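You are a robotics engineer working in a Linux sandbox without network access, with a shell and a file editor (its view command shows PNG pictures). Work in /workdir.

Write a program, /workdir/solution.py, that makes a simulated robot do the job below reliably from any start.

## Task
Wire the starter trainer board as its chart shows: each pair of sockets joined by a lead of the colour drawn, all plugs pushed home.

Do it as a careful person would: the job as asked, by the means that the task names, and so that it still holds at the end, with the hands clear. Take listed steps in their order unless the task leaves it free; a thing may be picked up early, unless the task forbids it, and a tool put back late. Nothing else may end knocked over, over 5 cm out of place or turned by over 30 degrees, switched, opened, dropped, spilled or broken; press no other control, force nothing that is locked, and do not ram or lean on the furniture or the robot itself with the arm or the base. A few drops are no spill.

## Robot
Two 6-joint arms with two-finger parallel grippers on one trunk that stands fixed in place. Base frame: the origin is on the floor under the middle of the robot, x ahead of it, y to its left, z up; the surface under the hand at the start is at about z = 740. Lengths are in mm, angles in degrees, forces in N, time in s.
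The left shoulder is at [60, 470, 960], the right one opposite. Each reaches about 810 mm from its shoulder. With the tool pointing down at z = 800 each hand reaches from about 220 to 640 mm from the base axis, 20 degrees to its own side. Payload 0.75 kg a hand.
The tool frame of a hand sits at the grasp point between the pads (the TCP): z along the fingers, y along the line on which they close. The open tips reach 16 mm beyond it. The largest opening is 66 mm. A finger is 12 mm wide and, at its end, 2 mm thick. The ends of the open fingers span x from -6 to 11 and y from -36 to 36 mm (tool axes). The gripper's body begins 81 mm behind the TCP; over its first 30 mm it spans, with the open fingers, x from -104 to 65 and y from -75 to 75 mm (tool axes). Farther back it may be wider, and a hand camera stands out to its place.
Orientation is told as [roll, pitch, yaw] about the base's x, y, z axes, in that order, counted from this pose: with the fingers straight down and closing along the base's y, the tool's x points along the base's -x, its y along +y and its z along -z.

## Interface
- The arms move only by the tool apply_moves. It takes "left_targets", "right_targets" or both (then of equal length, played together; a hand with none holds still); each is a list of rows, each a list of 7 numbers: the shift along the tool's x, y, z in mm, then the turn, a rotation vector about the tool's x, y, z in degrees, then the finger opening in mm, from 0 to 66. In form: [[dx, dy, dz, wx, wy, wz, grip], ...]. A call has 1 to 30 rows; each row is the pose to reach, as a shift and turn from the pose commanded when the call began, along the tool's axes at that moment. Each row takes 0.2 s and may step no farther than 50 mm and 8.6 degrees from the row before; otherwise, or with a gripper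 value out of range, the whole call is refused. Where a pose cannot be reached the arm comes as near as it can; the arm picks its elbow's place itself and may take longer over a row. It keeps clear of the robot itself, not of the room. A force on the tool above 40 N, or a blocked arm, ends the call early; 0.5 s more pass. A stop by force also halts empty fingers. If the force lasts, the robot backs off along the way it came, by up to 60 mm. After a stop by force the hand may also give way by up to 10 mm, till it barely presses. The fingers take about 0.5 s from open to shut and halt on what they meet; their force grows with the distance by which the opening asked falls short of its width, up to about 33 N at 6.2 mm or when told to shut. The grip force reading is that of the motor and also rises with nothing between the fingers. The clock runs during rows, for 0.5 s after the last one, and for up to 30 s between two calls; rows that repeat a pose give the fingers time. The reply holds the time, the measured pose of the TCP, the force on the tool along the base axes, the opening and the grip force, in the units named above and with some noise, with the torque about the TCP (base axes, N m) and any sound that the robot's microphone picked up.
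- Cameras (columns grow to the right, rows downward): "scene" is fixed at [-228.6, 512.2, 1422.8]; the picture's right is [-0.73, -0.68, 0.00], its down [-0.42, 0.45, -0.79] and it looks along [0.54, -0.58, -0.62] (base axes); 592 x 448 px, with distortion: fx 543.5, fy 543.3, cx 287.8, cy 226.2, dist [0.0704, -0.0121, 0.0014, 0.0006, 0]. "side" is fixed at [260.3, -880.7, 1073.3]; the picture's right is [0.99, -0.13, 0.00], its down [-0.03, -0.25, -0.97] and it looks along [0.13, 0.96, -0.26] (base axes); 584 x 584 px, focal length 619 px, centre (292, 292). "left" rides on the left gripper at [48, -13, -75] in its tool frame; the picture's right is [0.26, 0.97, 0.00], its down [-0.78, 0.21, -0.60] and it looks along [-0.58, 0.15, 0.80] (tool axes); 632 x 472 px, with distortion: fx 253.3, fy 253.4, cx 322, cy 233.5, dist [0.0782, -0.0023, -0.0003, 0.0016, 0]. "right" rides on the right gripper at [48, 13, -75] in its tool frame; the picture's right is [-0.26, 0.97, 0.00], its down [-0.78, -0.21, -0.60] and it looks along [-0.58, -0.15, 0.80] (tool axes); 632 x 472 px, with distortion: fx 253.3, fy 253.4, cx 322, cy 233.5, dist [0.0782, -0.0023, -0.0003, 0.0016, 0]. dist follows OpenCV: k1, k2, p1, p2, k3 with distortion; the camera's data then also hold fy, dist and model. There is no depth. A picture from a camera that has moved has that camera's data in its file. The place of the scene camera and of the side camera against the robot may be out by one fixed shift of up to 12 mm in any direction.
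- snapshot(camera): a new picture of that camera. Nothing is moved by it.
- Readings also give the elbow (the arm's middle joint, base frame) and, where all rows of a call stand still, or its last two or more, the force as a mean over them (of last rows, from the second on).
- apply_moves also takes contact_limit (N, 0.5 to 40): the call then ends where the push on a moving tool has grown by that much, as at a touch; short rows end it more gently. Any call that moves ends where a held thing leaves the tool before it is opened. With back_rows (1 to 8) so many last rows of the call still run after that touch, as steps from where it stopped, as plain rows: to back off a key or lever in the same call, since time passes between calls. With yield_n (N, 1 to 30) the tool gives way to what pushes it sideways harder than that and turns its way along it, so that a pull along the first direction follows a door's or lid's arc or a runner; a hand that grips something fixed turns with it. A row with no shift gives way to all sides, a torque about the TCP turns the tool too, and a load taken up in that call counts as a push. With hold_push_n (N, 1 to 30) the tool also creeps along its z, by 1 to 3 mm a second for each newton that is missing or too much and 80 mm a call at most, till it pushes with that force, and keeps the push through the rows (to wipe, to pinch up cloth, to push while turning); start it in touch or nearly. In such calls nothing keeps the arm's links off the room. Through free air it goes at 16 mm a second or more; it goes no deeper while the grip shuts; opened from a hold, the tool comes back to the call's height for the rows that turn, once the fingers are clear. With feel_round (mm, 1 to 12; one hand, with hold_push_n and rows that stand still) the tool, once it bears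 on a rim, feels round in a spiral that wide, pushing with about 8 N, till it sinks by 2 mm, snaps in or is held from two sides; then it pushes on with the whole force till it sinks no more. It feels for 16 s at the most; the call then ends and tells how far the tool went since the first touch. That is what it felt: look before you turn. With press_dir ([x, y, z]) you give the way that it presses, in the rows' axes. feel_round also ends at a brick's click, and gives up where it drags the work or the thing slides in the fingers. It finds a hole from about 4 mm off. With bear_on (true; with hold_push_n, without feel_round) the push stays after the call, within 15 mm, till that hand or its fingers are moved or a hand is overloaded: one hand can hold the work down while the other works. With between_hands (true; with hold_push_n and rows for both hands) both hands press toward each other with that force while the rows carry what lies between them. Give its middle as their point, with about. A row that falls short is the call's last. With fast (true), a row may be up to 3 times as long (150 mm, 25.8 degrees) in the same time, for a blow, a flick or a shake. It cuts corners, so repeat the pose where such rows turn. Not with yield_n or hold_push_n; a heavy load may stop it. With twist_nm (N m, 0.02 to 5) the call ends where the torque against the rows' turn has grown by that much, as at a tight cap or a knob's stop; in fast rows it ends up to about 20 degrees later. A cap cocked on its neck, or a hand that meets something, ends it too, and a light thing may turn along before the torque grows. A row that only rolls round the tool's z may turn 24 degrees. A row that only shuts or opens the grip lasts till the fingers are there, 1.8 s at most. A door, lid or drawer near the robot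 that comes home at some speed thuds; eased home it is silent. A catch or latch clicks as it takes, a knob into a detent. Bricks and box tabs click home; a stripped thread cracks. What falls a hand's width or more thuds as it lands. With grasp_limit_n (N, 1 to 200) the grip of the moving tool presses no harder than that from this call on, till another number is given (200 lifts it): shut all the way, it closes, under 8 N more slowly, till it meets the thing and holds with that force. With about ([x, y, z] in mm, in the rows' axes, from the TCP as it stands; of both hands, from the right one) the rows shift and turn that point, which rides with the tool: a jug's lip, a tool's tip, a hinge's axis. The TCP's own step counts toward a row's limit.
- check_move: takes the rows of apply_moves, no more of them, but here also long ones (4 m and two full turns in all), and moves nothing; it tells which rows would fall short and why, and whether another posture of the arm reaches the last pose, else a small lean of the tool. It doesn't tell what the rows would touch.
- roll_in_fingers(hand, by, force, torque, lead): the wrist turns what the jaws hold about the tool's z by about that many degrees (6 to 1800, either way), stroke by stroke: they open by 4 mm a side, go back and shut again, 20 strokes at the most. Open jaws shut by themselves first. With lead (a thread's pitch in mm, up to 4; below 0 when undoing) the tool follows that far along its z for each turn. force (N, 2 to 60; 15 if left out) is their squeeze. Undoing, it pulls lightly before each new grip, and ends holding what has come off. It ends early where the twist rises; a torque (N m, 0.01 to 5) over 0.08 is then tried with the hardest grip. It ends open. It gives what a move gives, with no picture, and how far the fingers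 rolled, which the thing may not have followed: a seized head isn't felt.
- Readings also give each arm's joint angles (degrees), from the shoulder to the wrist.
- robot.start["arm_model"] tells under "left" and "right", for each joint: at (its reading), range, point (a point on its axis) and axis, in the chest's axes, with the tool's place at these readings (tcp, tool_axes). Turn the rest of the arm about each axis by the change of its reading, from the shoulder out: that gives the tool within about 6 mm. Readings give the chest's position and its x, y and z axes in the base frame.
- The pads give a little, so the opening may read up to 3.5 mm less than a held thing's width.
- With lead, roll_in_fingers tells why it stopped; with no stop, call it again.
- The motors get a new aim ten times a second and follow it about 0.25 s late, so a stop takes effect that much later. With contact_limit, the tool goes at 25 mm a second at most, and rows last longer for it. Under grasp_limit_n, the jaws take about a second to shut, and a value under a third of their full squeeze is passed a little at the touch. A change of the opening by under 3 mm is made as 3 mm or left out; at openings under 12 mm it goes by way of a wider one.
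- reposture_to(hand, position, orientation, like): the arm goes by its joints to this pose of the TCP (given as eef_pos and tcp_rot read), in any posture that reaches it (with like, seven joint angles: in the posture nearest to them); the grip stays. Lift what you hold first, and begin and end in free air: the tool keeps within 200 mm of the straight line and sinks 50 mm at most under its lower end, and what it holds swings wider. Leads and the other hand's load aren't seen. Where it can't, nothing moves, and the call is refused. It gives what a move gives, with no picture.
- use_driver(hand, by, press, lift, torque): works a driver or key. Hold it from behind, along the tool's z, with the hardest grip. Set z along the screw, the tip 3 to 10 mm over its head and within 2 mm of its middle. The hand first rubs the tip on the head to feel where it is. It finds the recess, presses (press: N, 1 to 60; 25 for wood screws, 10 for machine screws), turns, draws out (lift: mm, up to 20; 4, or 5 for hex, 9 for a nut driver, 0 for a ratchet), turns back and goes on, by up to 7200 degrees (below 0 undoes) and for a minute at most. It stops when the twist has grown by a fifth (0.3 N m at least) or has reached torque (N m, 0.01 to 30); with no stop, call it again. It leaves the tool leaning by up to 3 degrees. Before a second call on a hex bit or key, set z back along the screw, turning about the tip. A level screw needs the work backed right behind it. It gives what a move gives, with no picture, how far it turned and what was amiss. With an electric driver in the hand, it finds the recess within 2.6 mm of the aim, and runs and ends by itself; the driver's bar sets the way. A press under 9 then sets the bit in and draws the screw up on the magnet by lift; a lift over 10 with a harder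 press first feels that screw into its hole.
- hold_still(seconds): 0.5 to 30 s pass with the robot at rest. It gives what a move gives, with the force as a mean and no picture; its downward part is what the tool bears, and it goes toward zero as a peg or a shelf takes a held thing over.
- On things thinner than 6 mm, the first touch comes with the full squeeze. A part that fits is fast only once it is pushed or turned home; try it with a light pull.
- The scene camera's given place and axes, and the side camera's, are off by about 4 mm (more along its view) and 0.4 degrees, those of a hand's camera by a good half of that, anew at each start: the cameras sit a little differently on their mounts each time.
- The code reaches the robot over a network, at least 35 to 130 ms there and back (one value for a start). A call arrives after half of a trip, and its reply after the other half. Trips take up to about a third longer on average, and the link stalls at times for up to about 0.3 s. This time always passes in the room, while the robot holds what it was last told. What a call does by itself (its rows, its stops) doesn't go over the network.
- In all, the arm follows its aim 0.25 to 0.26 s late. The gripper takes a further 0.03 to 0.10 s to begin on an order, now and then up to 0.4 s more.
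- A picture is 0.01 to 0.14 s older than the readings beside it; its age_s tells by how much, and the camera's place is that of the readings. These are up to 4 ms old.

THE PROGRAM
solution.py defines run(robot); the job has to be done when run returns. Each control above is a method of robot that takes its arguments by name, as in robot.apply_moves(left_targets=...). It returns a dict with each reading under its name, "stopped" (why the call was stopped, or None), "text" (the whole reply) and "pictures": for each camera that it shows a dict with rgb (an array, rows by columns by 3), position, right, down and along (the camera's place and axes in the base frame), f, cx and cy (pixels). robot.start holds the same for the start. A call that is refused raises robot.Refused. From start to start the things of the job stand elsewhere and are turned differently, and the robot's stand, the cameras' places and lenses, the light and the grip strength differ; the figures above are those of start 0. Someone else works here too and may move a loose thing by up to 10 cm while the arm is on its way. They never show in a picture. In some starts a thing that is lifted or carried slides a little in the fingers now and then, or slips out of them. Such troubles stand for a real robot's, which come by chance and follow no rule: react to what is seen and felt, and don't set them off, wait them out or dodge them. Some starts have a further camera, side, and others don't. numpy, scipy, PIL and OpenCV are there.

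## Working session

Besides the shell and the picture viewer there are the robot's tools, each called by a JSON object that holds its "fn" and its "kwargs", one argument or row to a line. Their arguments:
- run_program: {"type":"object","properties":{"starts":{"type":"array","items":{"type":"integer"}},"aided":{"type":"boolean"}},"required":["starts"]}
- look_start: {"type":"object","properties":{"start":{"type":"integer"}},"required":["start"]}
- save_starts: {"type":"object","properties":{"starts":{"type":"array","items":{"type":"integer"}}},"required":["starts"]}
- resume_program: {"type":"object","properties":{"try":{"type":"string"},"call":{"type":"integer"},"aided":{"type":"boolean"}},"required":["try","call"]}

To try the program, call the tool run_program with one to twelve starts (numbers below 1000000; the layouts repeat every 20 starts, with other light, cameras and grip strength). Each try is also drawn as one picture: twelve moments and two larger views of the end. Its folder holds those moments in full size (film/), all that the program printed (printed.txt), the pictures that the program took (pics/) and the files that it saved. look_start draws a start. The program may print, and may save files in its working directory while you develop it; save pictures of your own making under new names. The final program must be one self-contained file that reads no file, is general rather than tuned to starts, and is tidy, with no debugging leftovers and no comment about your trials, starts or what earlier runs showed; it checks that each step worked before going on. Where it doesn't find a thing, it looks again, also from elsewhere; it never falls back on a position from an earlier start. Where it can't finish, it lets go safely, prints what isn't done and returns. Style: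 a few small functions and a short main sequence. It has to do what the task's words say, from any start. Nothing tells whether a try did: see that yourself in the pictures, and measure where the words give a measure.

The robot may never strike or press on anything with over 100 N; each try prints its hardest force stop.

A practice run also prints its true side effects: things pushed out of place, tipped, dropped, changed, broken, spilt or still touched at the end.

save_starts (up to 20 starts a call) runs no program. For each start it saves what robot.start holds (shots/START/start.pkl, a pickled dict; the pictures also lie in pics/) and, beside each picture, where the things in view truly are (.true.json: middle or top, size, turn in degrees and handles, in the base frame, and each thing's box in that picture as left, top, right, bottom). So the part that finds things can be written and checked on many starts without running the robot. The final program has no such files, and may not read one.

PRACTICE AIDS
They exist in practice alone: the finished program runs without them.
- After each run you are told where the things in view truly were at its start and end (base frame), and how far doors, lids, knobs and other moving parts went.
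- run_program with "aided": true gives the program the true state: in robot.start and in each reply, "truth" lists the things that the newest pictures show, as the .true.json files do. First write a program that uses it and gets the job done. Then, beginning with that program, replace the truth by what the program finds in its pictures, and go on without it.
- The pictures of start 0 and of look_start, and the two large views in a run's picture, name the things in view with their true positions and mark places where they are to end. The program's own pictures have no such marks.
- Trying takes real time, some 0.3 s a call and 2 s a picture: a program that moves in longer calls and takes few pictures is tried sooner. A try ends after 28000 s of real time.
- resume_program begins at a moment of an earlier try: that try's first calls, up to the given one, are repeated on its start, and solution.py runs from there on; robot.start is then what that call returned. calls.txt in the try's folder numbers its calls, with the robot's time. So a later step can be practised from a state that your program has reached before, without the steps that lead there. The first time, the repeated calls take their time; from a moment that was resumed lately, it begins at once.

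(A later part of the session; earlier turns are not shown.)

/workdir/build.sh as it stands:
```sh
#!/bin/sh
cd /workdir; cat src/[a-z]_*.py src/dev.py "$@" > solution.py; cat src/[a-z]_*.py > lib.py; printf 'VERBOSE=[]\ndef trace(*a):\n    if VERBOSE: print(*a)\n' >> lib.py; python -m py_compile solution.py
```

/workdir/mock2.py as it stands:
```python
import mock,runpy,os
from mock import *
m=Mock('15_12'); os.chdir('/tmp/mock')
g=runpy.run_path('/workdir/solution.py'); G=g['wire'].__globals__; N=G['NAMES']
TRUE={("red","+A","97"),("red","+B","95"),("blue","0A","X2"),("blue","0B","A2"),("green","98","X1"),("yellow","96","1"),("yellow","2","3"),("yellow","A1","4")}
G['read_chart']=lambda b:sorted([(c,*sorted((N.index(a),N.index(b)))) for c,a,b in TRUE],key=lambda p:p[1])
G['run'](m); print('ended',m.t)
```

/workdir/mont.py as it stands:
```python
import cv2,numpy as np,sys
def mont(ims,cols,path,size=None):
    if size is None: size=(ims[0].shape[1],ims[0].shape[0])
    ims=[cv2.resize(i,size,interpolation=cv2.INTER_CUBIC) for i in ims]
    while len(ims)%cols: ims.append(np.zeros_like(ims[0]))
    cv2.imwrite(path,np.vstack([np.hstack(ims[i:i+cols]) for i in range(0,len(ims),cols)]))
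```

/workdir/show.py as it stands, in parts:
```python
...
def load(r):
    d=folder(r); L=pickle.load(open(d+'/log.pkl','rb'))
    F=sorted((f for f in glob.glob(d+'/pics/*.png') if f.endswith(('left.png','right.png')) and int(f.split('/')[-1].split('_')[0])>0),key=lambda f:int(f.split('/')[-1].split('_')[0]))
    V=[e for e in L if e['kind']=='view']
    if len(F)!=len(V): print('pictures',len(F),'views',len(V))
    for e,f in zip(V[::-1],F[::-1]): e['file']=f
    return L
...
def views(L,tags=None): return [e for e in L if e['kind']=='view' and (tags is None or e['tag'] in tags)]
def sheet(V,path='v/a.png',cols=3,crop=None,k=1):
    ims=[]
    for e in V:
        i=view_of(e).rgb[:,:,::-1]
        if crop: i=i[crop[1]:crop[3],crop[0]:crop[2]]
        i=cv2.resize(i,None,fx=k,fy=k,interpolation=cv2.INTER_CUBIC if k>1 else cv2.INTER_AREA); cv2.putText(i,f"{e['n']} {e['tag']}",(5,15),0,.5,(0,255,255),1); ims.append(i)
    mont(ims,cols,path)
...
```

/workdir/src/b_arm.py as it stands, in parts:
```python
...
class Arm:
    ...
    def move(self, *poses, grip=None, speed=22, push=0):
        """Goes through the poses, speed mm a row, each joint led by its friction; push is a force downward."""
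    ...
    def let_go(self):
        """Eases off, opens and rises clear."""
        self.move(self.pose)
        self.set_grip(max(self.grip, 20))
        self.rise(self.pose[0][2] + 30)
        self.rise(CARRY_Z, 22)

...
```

{"fn": "resume_program", "kwargs": {
  "try": "024_start515",
  "call": 98,
  "aided": true
}}

```text
start 515: the program ran to its end; ended at 154 s after 1 calls; force stops 0; side effects: tr yellow b is still touched; tr yellow lead is still touched; picture: runs/025_start515/film.png
truly, at the start (base frame, mm): red patch lead middle [237.0, 323.0, 750.0]; red banana plug middle [219.0, 220.0, 769.0], turned -180.0 degrees; red banana plug middle [255.0, 220.0, 769.0], turned 180.0 degrees; red patch lead middle [309.0, 323.0, 750.0]; red banana plug middle [291.0, 220.0, 769.0], turned -180.0 degrees; red banana plug middle [327.0, 220.0, 769.0], turned 180.0 degrees; blue patch lead middle [381.0, 323.0, 750.0]; blue banana plug middle [363.0, 220.0, 769.0], turned -180.0 degrees; blue banana plug middle [399.0, 220.0, 769.0], turned 180.0 degrees; green patch lead middle [453.0, 323.0, 750.0]; green banana plug middle [435.0, 220.0, 769.0], turned -180.0 degrees; green banana plug middle [471.0, 220.0, 769.0], turned 180.0 degrees; yellow patch lead middle [237.0, -323.0, 750.0]; yellow banana plug middle [219.0, -220.0, 769.0], turned 0.0 degrees; yellow banana plug middle [255.0, -220.0, 769.0], turned 0.0 degrees; yellow patch lead middle [309.0, -323.0, 750.0]
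truly, at the end (base frame, mm): red patch lead middle [237.0, 323.0, 750.0]; red banana plug middle [219.0, 220.0, 769.0], turned -180.0 degrees; red banana plug middle [255.0, 220.0, 769.0], turned 180.0 degrees; red patch lead middle [309.0, 323.0, 750.0]; red banana plug middle [291.0, 220.0, 769.0], turned -180.0 degrees; red banana plug middle [327.0, 220.0, 769.0], turned 180.0 degrees; blue patch lead middle [381.0, 323.0, 750.0]; blue banana plug middle [363.0, 220.0, 769.0], turned -180.0 degrees; blue banana plug middle [399.0, 220.0, 769.0], turned 180.0 degrees; green patch lead middle [453.0, 323.0, 750.0]; green banana plug middle [435.0, 220.0, 769.0], turned -180.0 degrees; green banana plug middle [471.0, 220.0, 769.0], turned 180.0 degrees; yellow patch lead middle [269.0, -127.0, 773.0]; yellow banana plug middle [270.0, -15.0, 785.0], turned -16.0 degrees; yellow banana plug middle [374.0, -66.0, 785.0], turned -46.0 degrees; yellow patch lead middle [309.0, -323.0, 750.0]
[{'name': 'yellow banana plug', 'centre': [270.0, -15.0, 785.0], 'size': [12.0, 12.0, 46.0], 'yaw': -16.0, 'tilt': 0, 'foot_top_z': [762.0, 808.0]}, {'name': 'yellow banana plug', 'centre': [374.0, -66.0, 785.0], 'size': [12.0, 12.0, 46.0], 'yaw': -46.0, 'tilt': 1, 'foot_top_z': [762.0, 808.0]}]
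```

```bash
cd /workdir && grep "====" runs/024_start515/trace.txt | tr '\n' ' '; cat > solution.py <<'E'
def run(robot):
    pass
E
```

```text
[42 74s] ==== 1 right yellow [71 117s] ==== 96 right yellow [104 163s] ==== 4 right yellow [143 214s] ==== A1 right yellow [176 259s] ==== 0B right blue [203 300s] ==== A2 right blue [231 338s] ==== 3 right yellow [259 376s] ==== 2 right yellow [286 418s] ==== 97 left red [313 462s] ==== +A left red [347 511s] ==== 95 left red [371 548s] ==== +B left red [401 593s] ==== X2 left blue [425 628s] ==== 0A left blue [453 668s] ==== X1 left green [477 704s] ==== 98 left green 
```

{"fn": "resume_program", "kwargs": {
  "try": "024_start515",
  "call": 103
}}

```text
start 515: the program ran to its end; ended at 163 s after 0 calls; force stops 0; side effects: none; picture: runs/026_start515/film.png
truly, at the start (base frame, mm): red patch lead middle [237.0, 323.0, 750.0]; red banana plug middle [219.0, 220.0, 769.0], turned -180.0 degrees; red banana plug middle [255.0, 220.0, 769.0], turned 180.0 degrees; red patch lead middle [309.0, 323.0, 750.0]; red banana plug middle [291.0, 220.0, 769.0], turned -180.0 degrees; red banana plug middle [327.0, 220.0, 769.0], turned 180.0 degrees; blue patch lead middle [381.0, 323.0, 750.0]; blue banana plug middle [363.0, 220.0, 769.0], turned -180.0 degrees; blue banana plug middle [399.0, 220.0, 769.0], turned 180.0 degrees; green patch lead middle [453.0, 323.0, 750.0]; green banana plug middle [435.0, 220.0, 769.0], turned -180.0 degrees; green banana plug middle [471.0, 220.0, 769.0], turned 180.0 degrees; yellow patch lead middle [237.0, -323.0, 750.0]; yellow banana plug middle [219.0, -220.0, 769.0], turned 0.0 degrees; yellow banana plug middle [255.0, -220.0, 769.0], turned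 0.0 degrees; yellow patch lead middle [309.0, -323.0, 750.0]
truly, at the end (base frame, mm): red patch lead middle [237.0, 323.0, 750.0]; red banana plug middle [219.0, 220.0, 769.0], turned -180.0 degrees; red banana plug middle [255.0, 220.0, 769.0], turned 180.0 degrees; red patch lead middle [309.0, 323.0, 750.0]; red banana plug middle [291.0, 220.0, 769.0], turned -180.0 degrees; red banana plug middle [327.0, 220.0, 769.0], turned 180.0 degrees; blue patch lead middle [381.0, 323.0, 750.0]; blue banana plug middle [363.0, 220.0, 769.0], turned -180.0 degrees; blue banana plug middle [399.0, 220.0, 769.0], turned 180.0 degrees; green patch lead middle [453.0, 323.0, 750.0]; green banana plug middle [435.0, 220.0, 769.0], turned -180.0 degrees; green banana plug middle [471.0, 220.0, 769.0], turned 180.0 degrees; yellow patch lead middle [269.0, -127.0, 774.0]; yellow banana plug middle [270.0, -15.0, 785.0], turned -16.0 degrees; yellow banana plug middle [374.0, -66.0, 786.0], turned -48.0 degrees; yellow patch lead middle [309.0, -323.0, 750.0]
```

```bash
cd /workdir && cat > ease.py <<'E'
import pickle,glob,sys,numpy as np
np.set_printoptions(precision=1,suppress=True,linewidth=200)
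rows=[]
for f in sorted(f for r in sys.argv[1:] for f in glob.glob(f'runs/{int(r):03d}_*/log.pkl')):
    L=pickle.load(open(f,'rb')); name=None; M=[]
    for k,e in enumerate(L):
        if e['kind']=='trace' and e['args'][0]=='====': name=e['args'][1]
        if e['kind']=='trace' and e['args'][0]=='SNAP':
            prev=[m for m in L[:k] if m['kind']=='move'][-1]; nxt=[m for m in L[k:k+8] if m['kind']=='move'][:3]
            rows.append((f[5:17],name,prev['force'],nxt[0]['pose'][0]-prev['pose'][0],nxt[0]['force'],nxt[1]['pose'][0]-nxt[0]['pose'][0],nxt[1]['force'],nxt[1]['width']))
A=np.array([np.r_[r[2],r[3],r[4],r[5],r[6]] for r in rows])
for q in (1,10,50,90,99): print(q,np.percentile(A,q,axis=0))
for r in rows:
    if (r[0].endswith('515') and r[1]=='96') or (r[0].endswith('409')and r[1] in('96','1','97','98','95')): print(*r)
print()
for r in sorted(rows,key=lambda r:-r[5][2])[:6]: print(*r)
E
python ease.py 20 23 24; grep -o "[a-z]* banana plug middle \[[0-9., -]*786.0\]" -r runs/020_start409/*.txt runs/020_start409/*.json 2>/dev/null | head -3
```

```text
1 [ -9.4 -18.7   6.2  -0.5  -0.5  -0.6 -11.  -16.   -8.9  -2.9  -2.1  -1.5  -8.  -11.3  -3.3]
10 [ -6.1 -15.    8.6  -0.3  -0.3  -0.2  -5.   -6.7  -5.9  -1.9  -1.2  -0.2  -3.3  -5.1  -2.3]
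50 [ 4.8 -7.5 15.8 -0.1  0.   0.  -0.3 -0.3 -2.3  0.1 -0.   0.1  0.6 -0.1 -0.6]
90 [13.2 13.5 21.6  0.1  0.2  0.3  4.9  6.1  1.1  1.7  1.3  0.5  4.8  5.4  0.6]
99 [15.9 16.8 24.4  0.4  0.4  0.6  9.  12.3  3.4  3.6  2.3  2.1  7.8 12.6  2.8]
020_start409 1 [-4.1, -5.9, 16.2] [ 0.2 -0.1  0.1] [-0.4, 0.5, -0.4] [ 0.2 -0.1 -0. ] [-0.3, 0.2, -0.1] 20.4
020_start409 96 [-3.9, -3.6, 20.4] [-0.  -0.1  0.3] [-0.5, 0.6, -1.3] [-0.  -0.   0.2] [-2.0, -2.5, -1.9] 20.7
020_start409 97 [-3.9, 6.1, 24.7] [-0.1 -0.1  0.1] [-6.0, 8.1, -3.9] [3.5 2.  0.9] [-1.1, 2.8, 2.4] 20.1
020_start409 95 [-5.7, 9.7, 18.8] [0.  0.  1.1] [-9.0, 15.7, -5.9] [ 0.   0.7 -0.3] [-7.1, 11.7, -0.5] 20.7
020_start409 98 [10.4, -13.7, 13.8] [-0.1 -0.2  0. ] [-3.3, 3.9, -0.9] [-2.4 -1.9 -0. ] [-5.8, 5.4, -0.5] 20.4
024_start515 96 [1.9, 1.7, 21.3] [ 0.2 -0.3  0.7] [-5.2, -5.5, -7.4] [1.  0.3 0.9] [1.9, 0.0, -1.3] 19.9

020_start413 0B [-7.2, -12.2, 20.9] [-0.4  0.2  0.1] [-8.1, -11.6, -4.6] [1.4 1.7 4.7] [-8.2, -12.2, 0.0] 20.6
023_start509 0B [-8.7, -11.6, 23.6] [-0.  -0.2  0.3] [-12.5, -19.6, -4.6] [0.8 2.6 3.5] [-8.7, -14.6, 0.3] 20.3
024_start520 0B [-6.7, -11.2, 21.2] [-0.2  0.4 -0.1] [-10.7, -15.4, -2.0] [1.1 1.9 3. ] [-8.6, -11.5, -0.3] 20.5
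020_start408 98 [10.4, -15.0, 17.9] [-0.1 -0.2 -0. ] [0.0, -2.9, -1.7] [-2.1 -2.5  2.6] [3.2, -7.4, 1.6] 20.1
023_start508 97 [11.1, -15.5, 19.7] [-0.2 -0.2 -0. ] [-0.5, -0.5, 0.1] [3.6 1.5 2.3] [1.3, 0.4, 2.7] 20.2
024_start519 95 [-4.5, 11.5, 24.1] [-0.5 -0.5 -0.5] [-1.0, 2.0, -2.6] [4.1 1.5 2.2] [-0.7, 4.7, 1.3] 20.2
```

```bash
cd /workdir && python - <<'E'
p='src/b_arm.py'; s=open(p).read()
a='''        """Eases off, opens and rises clear."""
        self.move(self.pose)
'''
assert a in s
s=s.replace(a,'''        """Eases off, opens and rises clear. A light push stays till the fingers are open, so no plug is drawn up."""
        self.move(self.pose, push=9 if self.holds else 0)
''')
open(p,'w').write(s)
E
./build.sh && timeout 550 python mock2.py | tail -1
```

```text
ended 584.8999999999977
```

{"fn": "run_program", "kwargs": {
  "starts": [515,409,524,525,526,527,528,529,530,531]
}}

```text
start 515: the program ran to its end; ended at 802 s after 550 calls; force stops 0; side effects: none; picture: runs/027_start515/film.png
truly, at the start (base frame, mm): red patch lead middle [237.0, 323.0, 750.0]; red banana plug middle [219.0, 220.0, 769.0], turned -180.0 degrees; red banana plug middle [255.0, 220.0, 769.0], turned 180.0 degrees; red patch lead middle [309.0, 323.0, 750.0]; red banana plug middle [291.0, 220.0, 769.0], turned -180.0 degrees; red banana plug middle [327.0, 220.0, 769.0], turned 180.0 degrees; blue patch lead middle [381.0, 323.0, 750.0]; blue banana plug middle [363.0, 220.0, 769.0], turned -180.0 degrees; blue banana plug middle [399.0, 220.0, 769.0], turned 180.0 degrees; green patch lead middle [453.0, 323.0, 750.0]; green banana plug middle [435.0, 220.0, 769.0], turned -180.0 degrees; green banana plug middle [471.0, 220.0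, 769.0], turned 180.0 degrees; yellow patch lead middle [237.0, -323.0, 750.0]; yellow banana plug middle [219.0, -220.0, 769.0], turned 0.0 degrees; yellow banana plug middle [255.0, -220.0, 769.0], turned 0.0 degrees; yellow patch lead middle [309.0, -323.0, 750.0]
truly, at the end (base frame, mm): red patch lead middle [281.0, 105.0, 766.0]; red banana plug middle [374.0, 18.0, 785.0], turned -96.0 degrees; red banana plug middle [374.0, 148.0, 785.0], turned -124.0 degrees; red patch lead middle [289.0, 28.0, 775.0]; red banana plug middle [374.0, -38.0, 785.0], turned -74.0 degrees; red banana plug middle [374.0, 120.0, 785.0], turned -28.0 degrees; blue patch lead middle [357.0, 183.0, 783.0]; blue banana plug middle [270.0, 125.0, 785.0], turned 160.0 degrees; blue banana plug middle [374.0, 92.0, 785.0], turned -148.0 degrees; green patch lead middle [369.0, 130.0, 780.0]; green banana plug middle [270.0, 95.0, 785.0], turned 125.0 degrees; green banana plug middle [374.0, -10.0, 785.0], turned 157.0 degrees; yellow patch lead middle [265.0, -122.0, 765.0]; yellow banana plug middle [270.0, -15.0, 785.0], turned -36.0 degrees; yellow banana plug middle [374.0, -66.0, 785.0], turned -46.0 degrees; yellow patch lead middle [299.0, -208.0, 770.0]

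start 409: the program ran to its end; ended at 818 s after 551 calls; force stops 0; side effects: none; picture: runs/027_start409/film.png
truly, at the start (base frame, mm): red patch lead middle [237.0, 323.0, 750.0]; red banana plug middle [219.0, 220.0, 769.0], turned -180.0 degrees; red banana plug middle [255.0, 220.0, 769.0], turned 180.0 degrees; red patch lead middle [309.0, 323.0, 750.0]; red banana plug middle [291.0, 220.0, 769.0], turned -180.0 degrees; red banana plug middle [327.0, 220.0, 769.0], turned 180.0 degrees; blue patch lead middle [381.0, 323.0, 750.0]; blue banana plug middle [363.0, 220.0, 769.0], turned -180.0 degrees; blue banana plug middle [399.0, 220.0, 769.0], turned 180.0 degrees; green patch lead middle [453.0, 323.0, 750.0]; green banana plug middle [435.0, 220.0, 769.0], turned -180.0 degrees; green banana plug middle [471.0, 220.0, 769.0], turned 180.0 degrees; yellow patch lead middle [237.0, -323.0, 750.0]; yellow banana plug middle [219.0, -220.0, 769.0], turned 0.0 degrees; yellow banana plug middle [255.0, -220.0, 769.0], turned 0.0 degrees; yellow patch lead middle [309.0, -323.0, 750.0]
truly, at the end (base frame, mm): red patch lead middle [282.0, 105.0, 766.0]; red banana plug middle [374.0, 18.0, 785.0], turned -87.0 degrees; red banana plug middle [374.0, 148.0, 785.0], turned -129.0 degrees; red patch lead middle [288.0, 28.0, 782.0]; red banana plug middle [374.0, -38.0, 785.0], turned -75.0 degrees; red banana plug middle [374.0, 120.0, 785.0], turned -31.0 degrees; blue patch lead middle [358.0, 188.0, 783.0]; blue banana plug middle [270.0, 125.0, 785.0], turned 155.0 degrees; blue banana plug middle [374.0, 92.0, 785.0], turned -152.0 degrees; green patch lead middle [368.0, 130.0, 779.0]; green banana plug middle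 [270.0, 95.0, 785.0], turned 125.0 degrees; green banana plug middle [374.0, -10.0, 785.0], turned 150.0 degrees; yellow patch lead middle [272.0, -128.0, 766.0]; yellow banana plug middle [270.0, -15.0, 785.0], turned -18.0 degrees; yellow banana plug middle [374.0, -66.0, 785.0], turned -45.0 degrees; yellow patch lead middle [298.0, -206.0, 771.0]

start 524: the program ran to its end; ended at 815 s after 544 calls; force stops 1, the hardest at 40 N; side effects: none; picture: runs/027_start524/film.png
truly, at the start (base frame, mm): red patch lead middle [237.0, 323.0, 750.0]; red banana plug middle [219.0, 220.0, 769.0], turned 180.0 degrees; red banana plug middle [255.0, 220.0, 769.0], turned 180.0 degrees; red patch lead middle [309.0, 323.0, 750.0]; red banana plug middle [291.0, 220.0, 769.0], turned 180.0 degrees; red banana plug middle [327.0, 220.0, 769.0], turned 180.0 degrees; blue patch lead middle [381.0, 323.0, 750.0]; blue banana plug middle [363.0, 220.0, 769.0], turned 180.0 degrees; blue banana plug middle [399.0, 220.0, 769.0], turned 180.0 degrees; green patch lead middle [453.0, 323.0, 750.0]; green banana plug middle [435.0, 220.0, 769.0], turned 180.0 degrees; green banana plug middle [471.0, 220.0, 769.0], turned 180.0 degrees; yellow patch lead middle [237.0, -323.0, 750.0]; yellow banana plug middle [219.0, -220.0, 769.0], turned 0.0 degrees; yellow banana plug middle [255.0, -220.0, 769.0], turned 0.0 degrees; yellow patch lead middle [309.0, -323.0, 750.0]
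truly, at the end (base frame, mm): red patch lead middle [263.0, 167.0, 776.0]; red banana plug middle [227.0, 276.0, 748.0], turned -14.0 degrees; red banana plug middle [374.0, 148.0, 785.0], turned -106.0 degrees; red patch lead middle [271.0, 53.0, 771.0]; red banana plug middle [345.0, 22.0, 764.0], turned -33.0 degrees; red banana plug middle [374.0, 120.0, 785.0], turned -37.0 degrees; blue patch lead middle [357.0, 189.0, 776.0]; blue banana plug middle [270.0, 125.0, 785.0], turned 158.0 degrees; blue banana plug middle [374.0, 92.0, 785.0], turned -149.0 degrees; green patch lead middle [367.0, 130.0, 775.0]; green banana plug middle [270.0, 95.0, 785.0], turned 120.0 degrees; green banana plug middle [374.0, -10.0, 785.0], turned 159.0 degrees; yellow patch lead middle [266.0, -123.0, 765.0]; yellow banana plug middle [270.0, -15.0, 785.0], turned -33.0 degrees; yellow banana plug middle [374.0, -66.0, 785.0], turned -47.0 degrees; yellow patch lead middle [297.0, -208.0, 770.0]
Not done: the red plug for socket 97; stopped in row 5 (left hand): the force on the tool passed its limit at 40 N (the readings are from after the stop); the commanded pose is now the measured one.
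Not done: no plug is seen in socket 97.
Not done: no plug is seen in socket 95.

start 525: the program ran to its end; ended at 834 s after 543 calls; force stops 0; side effects: none; picture: runs/027_start525/film.png
truly, at the start (base frame, mm): red patch lead middle [237.0, 323.0, 750.0]; red banana plug middle [219.0, 220.0, 769.0], turned 180.0 degrees; red banana plug middle [255.0, 220.0, 769.0], turned 180.0 degrees; red patch lead middle [309.0, 323.0, 750.0]; red banana plug middle [291.0, 220.0, 769.0], turned 180.0 degrees; red banana plug middle [327.0, 220.0, 769.0], turned 180.0 degrees; blue patch lead middle [381.0, 323.0, 750.0]; blue banana plug middle [363.0, 220.0, 769.0], turned 180.0 degrees; blue banana plug middle [399.0, 220.0, 769.0], turned 180.0 degrees; green patch lead middle [453.0, 323.0, 750.0]; green banana plug middle [435.0, 220.0, 769.0], turned 180.0 degrees; green banana plug middle [471.0, 220.0, 769.0], turned 180.0 degrees; yellow patch lead middle [237.0, -323.0, 750.0]; yellow banana plug middle [219.0, -220.0, 769.0], turned 0.0 degrees; yellow banana plug middle [255.0, -220.0, 769.0], turned 0.0 degrees; yellow patch lead middle [309.0, -323.0, 750.0]
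truly, at the end (base frame, mm): red patch lead middle [280.0, 81.0, 785.0]; red banana plug middle [374.0, 18.0, 785.0], turned -72.0 degrees; red banana plug middle [374.0, 148.0, 785.0], turned -120.0 degrees; red patch lead middle [289.0, 30.0, 781.0]; red banana plug middle [374.0, -38.0, 785.0], turned -76.0 degrees; red banana plug middle [374.0, 120.0, 785.0], turned -28.0 degrees; blue patch lead middle [355.0, 188.0, 781.0]; blue banana plug middle [270.0, 125.0, 785.0], turned 163.0 degrees; blue banana plug middle [374.0, 92.0, 785.0], turned -148.0 degrees; green patch lead middle [371.0, 128.0, 778.0]; green banana plug middle [270.0, 95.0, 785.0], turned 120.0 degrees; green banana plug middle [374.0, -10.0, 785.0], turned 151.0 degrees; yellow patch lead middle [265.0, -122.0, 765.0]; yellow banana plug middle [270.0, -15.0, 785.0], turned -33.0 degrees; yellow banana plug middle [374.0, -66.0, 785.0], turned -46.0 degrees; yellow patch lead middle [300.0, -209.0, 770.0]

start 526: the program ran to its end; ended at 863 s after 580 calls; force stops 0; side effects: none; picture: runs/027_start526/film.png
truly, at the start (base frame, mm): red patch lead middle [237.0, 323.0, 750.0]; red banana plug middle [219.0, 220.0, 769.0], turned 180.0 degrees; red banana plug middle [255.0, 220.0, 769.0], turned 180.0 degrees; red patch lead middle [309.0, 323.0, 750.0]; red banana plug middle [291.0, 220.0, 769.0], turned 180.0 degrees; red banana plug middle [327.0, 220.0, 769.0], turned 180.0 degrees; blue patch lead middle [381.0, 323.0, 750.0]; blue banana plug middle [363.0, 220.0, 769.0], turned 180.0 degrees; blue banana plug middle [399.0, 220.0, 769.0], turned 180.0 degrees; green patch lead middle [453.0, 323.0, 750.0]; green banana plug middle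 [435.0, 220.0, 769.0], turned 180.0 degrees; green banana plug middle [471.0, 220.0, 769.0], turned 180.0 degrees; yellow patch lead middle [237.0, -323.0, 750.0]; yellow banana plug middle [219.0, -220.0, 769.0], turned 0.0 degrees; yellow banana plug middle [255.0, -220.0, 769.0], turned 0.0 degrees; yellow patch lead middle [309.0, -323.0, 750.0]
truly, at the end (base frame, mm): red patch lead middle [283.0, 107.0, 766.0]; red banana plug middle [374.0, 18.0, 785.0], turned -88.0 degrees; red banana plug middle [374.0, 148.0, 785.0], turned -132.0 degrees; red patch lead middle [287.0, 29.0, 775.0]; red banana plug middle [374.0, -38.0, 785.0], turned -79.0 degrees; red banana plug middle [374.0, 120.0, 785.0], turned -32.0 degrees; blue patch lead middle [362.0, 174.0, 791.0]; blue banana plug middle [270.0, 125.0, 785.0], turned 158.0 degrees; blue banana plug middle [374.0, 92.0, 785.0], turned -150.0 degrees; green patch lead middle [376.0, 125.0, 791.0]; green banana plug middle [270.0, 95.0, 785.0], turned 106.0 degrees; green banana plug middle [374.0, -10.0, 785.0], turned 152.0 degrees; yellow patch lead middle [271.0, -127.0, 766.0]; yellow banana plug middle [270.0, -15.0, 785.0], turned -23.0 degrees; yellow banana plug middle [374.0, -66.0, 785.0], turned -46.0 degrees; yellow patch lead middle [296.0, -208.0, 770.0]
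155 ('NO SNAP',)

start 527: the program ran to its end; ended at 867 s after 550 calls; force stops 0; side effects: none; picture: runs/027_start527/film.png
truly, at the start (base frame, mm): red patch lead middle [237.0, 323.0, 750.0]; red banana plug middle [219.0, 220.0, 769.0], turned -180.0 degrees; red banana plug middle [255.0, 220.0, 769.0], turned 180.0 degrees; red patch lead middle [309.0, 323.0, 750.0]; red banana plug middle [291.0, 220.0, 769.0], turned -180.0 degrees; red banana plug middle [327.0, 220.0, 769.0], turned 180.0 degrees; blue patch lead middle [381.0, 323.0, 750.0]; blue banana plug middle [363.0, 220.0, 769.0], turned -180.0 degrees; blue banana plug middle [399.0, 220.0, 769.0], turned 180.0 degrees; green patch lead middle [453.0, 323.0, 750.0]; green banana plug middle [435.0, 220.0, 769.0], turned -180.0 degrees; green banana plug middle [471.0, 220.0, 769.0], turned 180.0 degrees; yellow patch lead middle [237.0, -323.0, 750.0]; yellow banana plug middle [219.0, -220.0, 769.0], turned 0.0 degrees; yellow banana plug middle [255.0, -220.0, 769.0], turned 0.0 degrees; yellow patch lead middle [309.0, -323.0, 750.0]
truly, at the end (base frame, mm): red patch lead middle [282.0, 107.0, 766.0]; red banana plug middle [374.0, 18.0, 785.0], turned -97.0 degrees; red banana plug middle [374.0, 148.0, 785.0], turned -127.0 degrees; red patch lead middle [286.0, 30.0, 781.0]; red banana plug middle [374.0, -38.0, 785.0], turned -82.0 degrees; red banana plug middle [374.0, 120.0, 785.0], turned -31.0 degrees; blue patch lead middle [359.0, 185.0, 783.0]; blue banana plug middle [270.0, 125.0, 785.0], turned 157.0 degrees; blue banana plug middle [374.0, 92.0, 785.0], turned -148.0 degrees; green patch lead middle [373.0, 127.0, 779.0]; green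 banana plug middle [270.0, 95.0, 785.0], turned 109.0 degrees; green banana plug middle [374.0, -10.0, 785.0], turned 153.0 degrees; yellow patch lead middle [271.0, -127.0, 766.0]; yellow banana plug middle [270.0, -15.0, 785.0], turned -17.0 degrees; yellow banana plug middle [374.0, -66.0, 785.0], turned -46.0 degrees; yellow patch lead middle [298.0, -208.0, 770.0]

start 528: the program ran to its end; ended at 854 s after 579 calls; force stops 0; side effects: none; picture: runs/027_start528/film.png
truly, at the start (base frame, mm): red patch lead middle [237.0, 323.0, 750.0]; red banana plug middle [219.0, 220.0, 769.0], turned -180.0 degrees; red banana plug middle [255.0, 220.0, 769.0], turned 180.0 degrees; red patch lead middle [309.0, 323.0, 750.0]; red banana plug middle [291.0, 220.0, 769.0], turned -180.0 degrees; red banana plug middle [327.0, 220.0, 769.0], turned 180.0 degrees; blue patch lead middle [381.0, 323.0, 750.0]; blue banana plug middle [363.0, 220.0, 769.0], turned -180.0 degrees; blue banana plug middle [399.0, 220.0, 769.0], turned 180.0 degrees; green patch lead middle [453.0, 323.0, 750.0]; green banana plug middle [435.0, 220.0, 769.0], turned -180.0 degrees; green banana plug middle [471.0, 220.0, 769.0], turned 180.0 degrees; yellow patch lead middle [237.0, -323.0, 750.0]; yellow banana plug middle [219.0, -220.0, 769.0], turned 0.0 degrees; yellow banana plug middle [255.0, -220.0, 769.0], turned 0.0 degrees; yellow patch lead middle [309.0, -323.0, 750.0]
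truly, at the end (base frame, mm): red patch lead middle [289.0, 116.0, 766.0]; red banana plug middle [374.0, 18.0, 785.0], turned -105.0 degrees; red banana plug middle [374.0, 148.0, 785.0], turned -149.0 degrees; red patch lead middle [288.0, 28.0, 775.0]; red banana plug middle [374.0, -38.0, 785.0], turned -75.0 degrees; red banana plug middle [374.0, 120.0, 785.0], turned -31.0 degrees; blue patch lead middle [358.0, 178.0, 787.0]; blue banana plug middle [270.0, 125.0, 785.0], turned 160.0 degrees; blue banana plug middle [374.0, 92.0, 785.0], turned -149.0 degrees; green patch lead middle [372.0, 129.0, 784.0]; green banana plug middle [270.0, 95.0, 785.0], turned 123.0 degrees; green banana plug middle [374.0, -10.0, 785.0], turned 150.0 degrees; yellow patch lead middle [266.0, -123.0, 765.0]; yellow banana plug middle [270.0, -15.0, 785.0], turned -32.0 degrees; yellow banana plug middle [374.0, -66.0, 785.0], turned -46.0 degrees; yellow patch lead middle [297.0, -207.0, 770.0]

start 529: the program ran to its end; ended at 837 s after 531 calls; force stops 0; side effects: none; picture: runs/027_start529/film.png
truly, at the start (base frame, mm): red patch lead middle [237.0, 323.0, 750.0]; red banana plug middle [219.0, 220.0, 769.0], turned -180.0 degrees; red banana plug middle [255.0, 220.0, 769.0], turned 180.0 degrees; red patch lead middle [309.0, 323.0, 750.0]; red banana plug middle [291.0, 220.0, 769.0], turned -180.0 degrees; red banana plug middle [327.0, 220.0, 769.0], turned 180.0 degrees; blue patch lead middle [381.0, 323.0, 750.0]; blue banana plug middle [363.0, 220.0, 769.0], turned -180.0 degrees; blue banana plug middle [399.0, 220.0, 769.0], turned 180.0 degrees; green patch lead middle [453.0, 323.0, 750.0]; green banana plug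 middle [435.0, 220.0, 769.0], turned -180.0 degrees; green banana plug middle [471.0, 220.0, 769.0], turned 180.0 degrees; yellow patch lead middle [237.0, -323.0, 750.0]; yellow banana plug middle [219.0, -220.0, 769.0], turned 0.0 degrees; yellow banana plug middle [255.0, -220.0, 769.0], turned 0.0 degrees; yellow patch lead middle [309.0, -323.0, 750.0]
truly, at the end (base frame, mm): red patch lead middle [279.0, 100.0, 770.0]; red banana plug middle [374.0, 18.0, 785.0], turned -88.0 degrees; red banana plug middle [374.0, 148.0, 785.0], turned -125.0 degrees; red patch lead middle [288.0, 29.0, 777.0]; red banana plug middle [374.0, -38.0, 785.0], turned -74.0 degrees; red banana plug middle [374.0, 120.0, 785.0], turned -32.0 degrees; blue patch lead middle [357.0, 183.0, 782.0]; blue banana plug middle [270.0, 125.0, 785.0], turned 160.0 degrees; blue banana plug middle [374.0, 92.0, 785.0], turned -149.0 degrees; green patch lead middle [368.0, 130.0, 779.0]; green banana plug middle [270.0, 95.0, 785.0], turned 124.0 degrees; green banana plug middle [374.0, -10.0, 785.0], turned 150.0 degrees; yellow patch lead middle [271.0, -127.0, 766.0]; yellow banana plug middle [270.0, -15.0, 785.0], turned -18.0 degrees; yellow banana plug middle [374.0, -66.0, 785.0], turned -45.0 degrees; yellow patch lead middle [297.0, -206.0, 770.0]

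start 530: the program ran to its end; ended at 532 s after 378 calls; force stops 2, the hardest at 40 N; side effects: none; picture: runs/027_start530/film.png
truly, at the start (base frame, mm): red patch lead middle [237.0, 323.0, 750.0]; red banana plug middle [219.0, 220.0, 769.0], turned 180.0 degrees; red banana plug middle [255.0, 220.0, 769.0], turned 180.0 degrees; red patch lead middle [309.0, 323.0, 750.0]; red banana plug middle [291.0, 220.0, 769.0], turned 180.0 degrees; red banana plug middle [327.0, 220.0, 769.0], turned 180.0 degrees; blue patch lead middle [381.0, 323.0, 750.0]; blue banana plug middle [363.0, 220.0, 769.0], turned 180.0 degrees; blue banana plug middle [399.0, 220.0, 769.0], turned 180.0 degrees; green patch lead middle [453.0, 323.0, 750.0]; green banana plug middle [435.0, 220.0, 769.0], turned 180.0 degrees; green banana plug middle [471.0, 220.0, 769.0], turned 180.0 degrees; yellow patch lead middle [237.0, -323.0, 750.0]; yellow banana plug middle [219.0, -220.0, 769.0], turned 0.0 degrees; yellow banana plug middle [255.0, -220.0, 769.0], turned 0.0 degrees; yellow patch lead middle [309.0, -323.0, 750.0]
truly, at the end (base frame, mm): red patch lead middle [237.0, 323.0, 750.0]; red banana plug middle [219.0, 220.0, 769.0], turned 180.0 degrees; red banana plug middle [255.0, 220.0, 769.0], turned 180.0 degrees; red patch lead middle [309.0, 323.0, 750.0]; red banana plug middle [291.0, 220.0, 769.0], turned 180.0 degrees; red banana plug middle [327.0, 220.0, 769.0], turned 180.0 degrees; blue patch lead middle [381.0, 323.0, 750.0]; blue banana plug middle [363.0, 220.0, 769.0], turned 180.0 degrees; blue banana plug middle [399.0, 220.0, 769.0], turned 180.0 degrees; green patch lead middle [453.0, 323.0, 750.0]; green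 banana plug middle [435.0, 220.0, 769.0], turned 180.0 degrees; green banana plug middle [471.0, 220.0, 769.0], turned 180.0 degrees; yellow patch lead middle [259.0, -117.0, 770.0]; yellow banana plug middle [270.0, -15.0, 785.0], turned -47.0 degrees; yellow banana plug middle [374.0, -66.0, 785.0], turned -46.0 degrees; yellow patch lead middle [295.0, -207.0, 769.0]
261 ('TROUBLE', 'connect', Trouble('stopped in row 5 (right hand): the force on the tool passe
292 ('TROUBLE', 'connect', Trouble('stopped in row 4 (right hand): the force on the tool passe
320 ('TROUBLE', 'connect', Trouble('a pose is out of reach'))
326 ('TROUBLE', 'connect', Trouble('a pose is out of reach'))
Not done: the blue plug for socket A2; the plug cannot be brought to its socket.
339 ('TROUBLE', 'connect', Trouble('a pose is out of reach'))
345 ('TROUBLE', 'connect', Trouble('a pose is out of reach'))
351 ('TROUBLE', 'connect', Trouble('a pose is out of reach'))
357 ('TROUBLE', 'connect', Trouble('a pose is out of reach'))
Not done: the yellow plug for socket 3; the plug cannot be brought to its socket.
367 ('TROUBLE', 'connect', Trouble('a pose is out of reach'))
Not done: the yellow plug for socket 2; a pose is out of reach.
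Not done: a pose is out of reach.

start 531: the program ran to its end; ended at 898 s after 566 calls; force stops 0; side effects: none; picture: runs/027_start531/film.png
truly, at the start (base frame, mm): red patch lead middle [237.0, 323.0, 750.0]; red banana plug middle [219.0, 220.0, 769.0], turned -180.0 degrees; red banana plug middle [255.0, 220.0, 769.0], turned 180.0 degrees; red patch lead middle [309.0, 323.0, 750.0]; red banana plug middle [291.0, 220.0, 769.0], turned -180.0 degrees; red banana plug middle [327.0, 220.0, 769.0], turned 180.0 degrees; blue patch lead middle [381.0, 323.0, 750.0]; blue banana plug middle [363.0, 220.0, 769.0], turned -180.0 degrees; blue banana plug middle [399.0, 220.0, 769.0], turned 180.0 degrees; green patch lead middle [453.0, 323.0, 750.0]; green banana plug middle [435.0, 220.0, 769.0], turned -180.0 degrees; green banana plug middle [471.0, 220.0, 769.0], turned 180.0 degrees; yellow patch lead middle [237.0, -323.0, 750.0]; yellow banana plug middle [219.0, -220.0, 769.0], turned 0.0 degrees; yellow banana plug middle [255.0, -220.0, 769.0], turned 0.0 degrees; yellow patch lead middle [309.0, -323.0, 750.0]
truly, at the end (base frame, mm): red patch lead middle [281.0, 108.0, 766.0]; red banana plug middle [374.0, 18.0, 785.0], turned -104.0 degrees; red banana plug middle [374.0, 148.0, 785.0], turned -124.0 degrees; red patch lead middle [289.0, 27.0, 775.0]; red banana plug middle [374.0, -38.0, 785.0], turned -75.0 degrees; red banana plug middle [374.0, 120.0, 785.0], turned -26.0 degrees; blue patch lead middle [357.0, 184.0, 784.0]; blue banana plug middle [270.0, 125.0, 785.0], turned 160.0 degrees; blue banana plug middle [374.0, 92.0, 785.0], turned -149.0 degrees; green patch lead middle [369.0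, 131.0, 781.0]; green banana plug middle [270.0, 95.0, 785.0], turned 123.0 degrees; green banana plug middle [374.0, -10.0, 785.0], turned 156.0 degrees; yellow patch lead middle [266.0, -123.0, 765.0]; yellow banana plug middle [270.0, -15.0, 785.0], turned -31.0 degrees; yellow banana plug middle [374.0, -66.0, 785.0], turned -46.0 degrees; yellow patch lead middle [297.0, -207.0, 770.0]
```

```bash
cd /workdir && python ease.py 27 | head -5; sed -n '/==== 97/,/==== +B/p' runs/027_start524/trace.txt | grep -v "settle\|] ring" | tr -s ' ' | cut -c1-150; echo; sed -n '/==== A2/,/==== 3/p' runs/027_start530/trace.txt | grep -v "settle\|] ring" | tr -s ' ' | cut -c1-170
```

```text
1 [ -8.6 -18.1   5.7  -0.3  -0.3  -0.6  -8.6 -15.2  -0.2  -3.8  -2.9  -3.3  -8.6 -13.1  -1.4]
10 [ -6.  -14.1   8.3  -0.2  -0.2  -0.1  -2.5  -8.5   2.9  -2.7  -1.8  -1.8  -2.9  -4.6  -0.6]
50 [ 4.3 -6.2 14.6 -0.  -0.   0.   1.8 -0.1  6.2 -0.1 -0.  -0.2  1.2  0.   2.5]
90 [12.8 13.  20.8  0.1  0.1  0.2  7.7  6.8  9.   1.9  1.9  0.2  5.7  5.7  5.9]
99 [15.7 16.7 24.4  0.3  0.4  0.3 10.6 16.2 13.1  3.4  3.2  0.5  9.8 12.5  9.8]
[266 418s] ==== 97 left red
[270 425s] locate [221.32 218.17 792.12] [-0.03 -0.01 1. ] foot [ 1.79 -0.37 0.13] boot 90 score 0.64
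[271 425s] check left hand would fall short: row 3 (row 3: the arm would meet the robot's body; short by 7.0 mm and 0.0 degrees; another posture of th
[272 425s] offset -60
[274 430s] locate [220.85 218.13 792.03] [-0.01 -0.03 1. ] foot [0.62 0.32 0.04] boot 93 score 0.54
[278 435s] closed 10.6 [0.63 0.47 0.55]
[279 437s] pulled 0 [-1.24 20.59 31.05] [5.2, -7.8, -6.3]
[282 444s] held 10.6 [-0.52 0.19 0.78] tip [10.88 0.21 45.35] [-0.28 0.21 0.17] score 0.51
[293 456s] hop 0 ring 0 pushed [-0.63 1.63 -9.07]
[294 457s] push t12 [ -1.14 1.69 -10.78] [8.1, -14.2, 8.6] 32.9 False
[295 459s] push t16 [ -0.59 1.59 -13.74] [10.4, -15.8, 10.2] 32.6 False
[296 462s] push t18 [ -0.92 1.62 -18.8 ] [14.5, -20.9, 9.7] 32.9 True
[297 464s] push t20 [ -1.41 2.47 -22.02] [9.9, -14.0, 10.3] 33.1 True
[297 464s] SNAP
[301 470s] !! apply_moves ['heard: pop', 'stopped in row 5 (left hand): the force on the tool passed its limit at 40 N (the readings are from after th
[306 475s] ==== +A left red
[308 478s] locate [255.53 215.19 792.07] [-0. -0.05 1. ] foot [-0.9 -2.17 0.1 ] boot 90 score 0.59
[309 478s] offset -60
[311 481s] locate [256.2 214.63 791.94] [-0.05 -0.11 0.99] foot [ 1.12 -0.98 0.13] boot -165 score 0.57
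[318 489s] closed 10.3 [-0.21 0.54 -4.43]
[319 491s] pulled 0 [-23.95 -6.39 23.47] [4.3, -6.3, -7.9]
[322 497s] held 10.3 [-0.05 0.38 -3.38] tip [ 8.19 0.59 41.88] [-1.62 0.59 1.5 ] score 0.57
[332 507s] hop 0 ring 0 pushed [-0.34 0.07 -5.78]
[333 508s] push t12 [ -0.07 0.4 -12.83] [8.8, -8.1, 18.2] 33.0 False
[334 511s] push t16 [ -0.47 -0.11 -19.23] [14.9, -14.6, 7.6] 33.1 True
[335 514s] push t18 [ -0.59 0.42 -22.74] [14.2, -12.7, 14.6] 33.4 True
[335 514s] SNAP
[341 523s] ==== 95 left red
[343 527s] locate [293.32 218.7 792.06] [ 0. -0.03 1. ] foot [0.77 1.02 0.08] boot 90 score 0.62
[344 527s] offset -45
[346 531s] locate [293.21 218.31 792.01] [-0. -0.02 1. ] foot [0.84 0.31 0.02] boot 90 score 0.55
[351 537s] closed 10.3 [-0.46 -0.78 -5.21]
[352 539s] pulled 0 [-3.08 22.92 27.25] [6.8, -6.9, -6.6]
[355 546s] held 10.3 [-0.61 0.1 -5.41] tip [11.33 0.3 39.02] [-0.18 0.3 -0.15] score 0.46
[361 553s] hop 0 ring 0 pushed [-0.94 1.08 -8.43]
[362 554s] push t12 [ -0.97 0.76 -10.54] [-2.9, 8.2, 14.4] 33.5 False
[363 556s] push t16 [ -0.9 1.21 -13.07] [-3.0, 7.2, 16.0] 33.0 False
[364 559s] push t18 [ -0.69 0.8 -17.54] [-3.2, 9.0, 19.2] 32.6 True
[365 562s] push t20 [ -1.29 1.11 -20.92] [-2.0, 5.9, 21.4] 32.9 True
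[365 562s] SNAP
[369 567s] !! apply_moves ['heard: pop']
[369 567s] ==== +B left red

[251 386s] ==== A2 right blue
[253 390s] locate [ 439.11 -214.8 791.95] [-0.06 -0.06 1. ] foot [-1.15 -1.23 0.06] boot -90 score 0.85
[254 390s] offset -45
[256 396s] locate [ 438.58 -216.76 791.37] [-0.11 -0.07 0.99] foot [ 0.06 -2.88 -0.35] boot 63 score 0.65
[259 400s] closed 10.5 [ 0.78 -0.18 -1.06]
[260 402s] !! apply_moves ['stopped in row 5 (right hand): the force on the tool passed its limit at 40 N (the readings are from after the stop); the commanded pose is no
[261 403s] TROUBLE connect stopped in row 5 (right hand): the force on the tool passed its limit at 40 N (the readings are from after the stop); the commanded pose is now
[264 407s] held 10.3 [-0.68 -1.58 -1.91] tip [10.88 -0.64 42.61] [-1.31 -0.64 -0.59] score 0.50
[275 419s] hop 0 ring 0 pushed [ 0.23 -0.82 -4.78]
[276 420s] push t12 [ 0.03 -1.53 -15.5 ] [1.3, -2.1, 10.5] 32.8 False
[277 421s] put back [ 0.07 -1.4 -15.76] [5.9, 6.2, 17.7]
[283 431s] locate [ 438.22 -215.52 792. ] [-0.06 -0.04 1. ] foot [-2.03 -2.57 0.08] boot -90 score 0.84
[284 431s] offset -45
[285 431s] offset -60
[287 437s] locate [ 438.6 -217.38 791.41] [-0.12 -0.09 0.99] foot [ 0.27 -2.95 -0.24] boot 63 score 0.65
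[290 441s] closed 10.7 [ 1.84 -0.31 -4.47]
[291 442s] !! apply_moves ['stopped in row 4 (right hand): the force on the tool passed its limit at 40 N (the readings are from after the stop); the commanded pose is no
[292 443s] TROUBLE connect stopped in row 4 (right hand): the force on the tool passed its limit at 40 N (the readings are from after the stop); the commanded pose is now
[295 448s] held 10.3 [-0.33 -1.41 -5.25] tip [10.81 -0.6 39.38] [-1.24 -0.6 -0.23] score 0.48
[302 455s] hop 0 ring 0 pushed [ 0.51 -1.79 -7.73]
[303 456s] push t12 [ 0.02 -1.88 -15.82] [11.8, 8.0, 12.0] 33.1 False
[304 457s] put back [ 0.36 -1.63 -16.01] [-2.9, -2.7, 16.3]
[310 466s] locate [ 443.97 -208.81 791.84] [0. 0.11 0.99] foot [ 1.91 -0.34 0.01] boot -90 score 0.32
[311 466s] check right hand would fall short: row 9, 10, 11 (row 9: joint 6 at its end (1 is at the shoulder); short by 2.0 mm and 24.0 degrees; another posture of the ar
[312 466s] check right hand would fall short: row 9, 10, 11 (row 9: joint 6 at its end (1 is at the shoulder); short by 2.0 mm and 11.0 degrees; another posture of the ar
[313 466s] offset -90
[314 466s] check right hand would fall short: row 3, 4, 5, 6 (row 3: joint 6 at its end (1 is at the shoulder); short by 2.0 mm and 8.0 degrees; another posture of the ar
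[315 466s] offset -120
[316 466s] check right hand would fall short: row 5, 6 (row 5: joint 6 at its end (1 is at the shoulder); short by 6.0 mm and 20.0 degrees; another posture of the arm rea
[317 466s] check right hand would fall short: row 7 (row 7: joint 6 at its end (1 is at the shoulder); short by 1.0 mm and 3.0 degrees; another posture of the arm reaches
[318 466s] offset 120
[319 473s] !! apply_moves ['right hand out of reach, approached as far as the arm can: row 27 (row 27: joint 6 at its end (1 is at the shoulder); short by 3.0 mm and 4.0 
[320 474s] TROUBLE connect a pose is out of reach
[325 479s] !! apply_moves ['right hand out of reach, approached as far as the arm can: row 1 (row 1: joint 6 at its end (1 is at the shoulder); short by 2.0 mm and 6.0 de
[326 480s] TROUBLE connect a pose is out of reach
[331 486s] !! apply_moves ['right hand out of reach, approached as far as the arm can: row 1 (row 1: joint 6 at its end (1 is at the shoulder); short by 8.0 mm and 6.0 de
[337 491s] ==== 3 right yellow
```

```bash
cd /workdir && python -c "
from show import *
L=load('27_524')
for e in L:
    if e['kind']=='move' and (296<=e['n']<=305 or 364<=e['n']<=369): print(e['n'],e['tag'],len(e['aims']),e['pose'][0],e['force'],e['width'])
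L2=load('27_530')
for e in L2:
    if e['kind']=='move' and (259<=e['n']<=263): print(e['n'],e['tag'],len(e['aims']),e['pose'][0],e['force'],e['width'])
A=[e for e in views(L) if e['n'] in (282,)]+[e for e in views(L) if e['n']==355]
B=[e for e in views(L2) if 225<=e['n']<=264]
print([(e['n'],e['tag']) for e in B])
sheet(A+[B[0]]+B[-3:],'v/a.png',3,k=.9)
"; sed -n 298,303p runs/027_start524/calls.txt
```

```text
296 shove 10 [374.53  18.78 805.83] [14.5, -20.9, 9.7] 10.3
297 shove 10 [374.04  19.63 802.61] [9.9, -14.0, 10.3] 10.3
298 let_go 2 [374.14  19.64 802.5 ] [-2.4, 3.1, 3.8] 10.6
299 let_go 2 [376.39  21.97 802.25] [5.7, -5.7, 5.7] 20.2
300 rise 5 [375.21  25.79 809.25] [7.1, -11.4, -21.1] 20.5
302 rise 5 [375.54  27.89 825.92] [-1.4, 1.8, 3.6] 20.5
303 let_go 2 [374.53  28.78 824.53] [3.3, -4.9, 3.5] 20.5
304 let_go 2 [373.85  29.07 823.27] [0.5, -1.4, 3.1] 20.5
305 rise 5 [370.52  32.97 837.99] [0.1, 1.4, -6.8] 20.5
364 shove 10 [375.58 -38.78 801.08] [-3.2, 9.0, 19.2] 10.3
365 shove 10 [374.98 -38.46 797.7 ] [-2.0, 5.9, 21.4] 10.1
366 let_go 2 [375.01 -38.43 797.39] [8.5, -15.2, 13.0] 10.1
367 let_go 2 [375.99 -35.92 795.81] [9.5, -12.6, 12.8] 19.6
368 rise 5 [374.17 -32.27 803.11] [5.5, -6.7, -14.3] 20.9
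369 rise 5 [372.33 -29.11 865.22] [-1.0, 1.3, -5.0] 20.2
259 take 2 [ 439.37 -216.94  790.31] [6.4, 3.9, 1.7] 10.5
261 pull_out 8 [ 439.49 -217.15  790.77] [0.4, -0.7, 5.5] 10.3
262 rise 11 [ 437.02 -218.35  876.22] [-1.0, 0.2, -6.0] 10.3
263 fly 6 [ 439.35 -220.56  814.02] [2.2, 3.0, 3.8] 10.3
[(227, 'take'), (235, 'enter'), (253, 'take'), (256, 'take'), (264, 'enter')]
298 465.5 s apply_moves
299 466.6 s apply_moves
300 468.2 s apply_moves
301 469.6 s apply_moves
302 470.4 s reposture_to
303 471.4 s apply_moves
```

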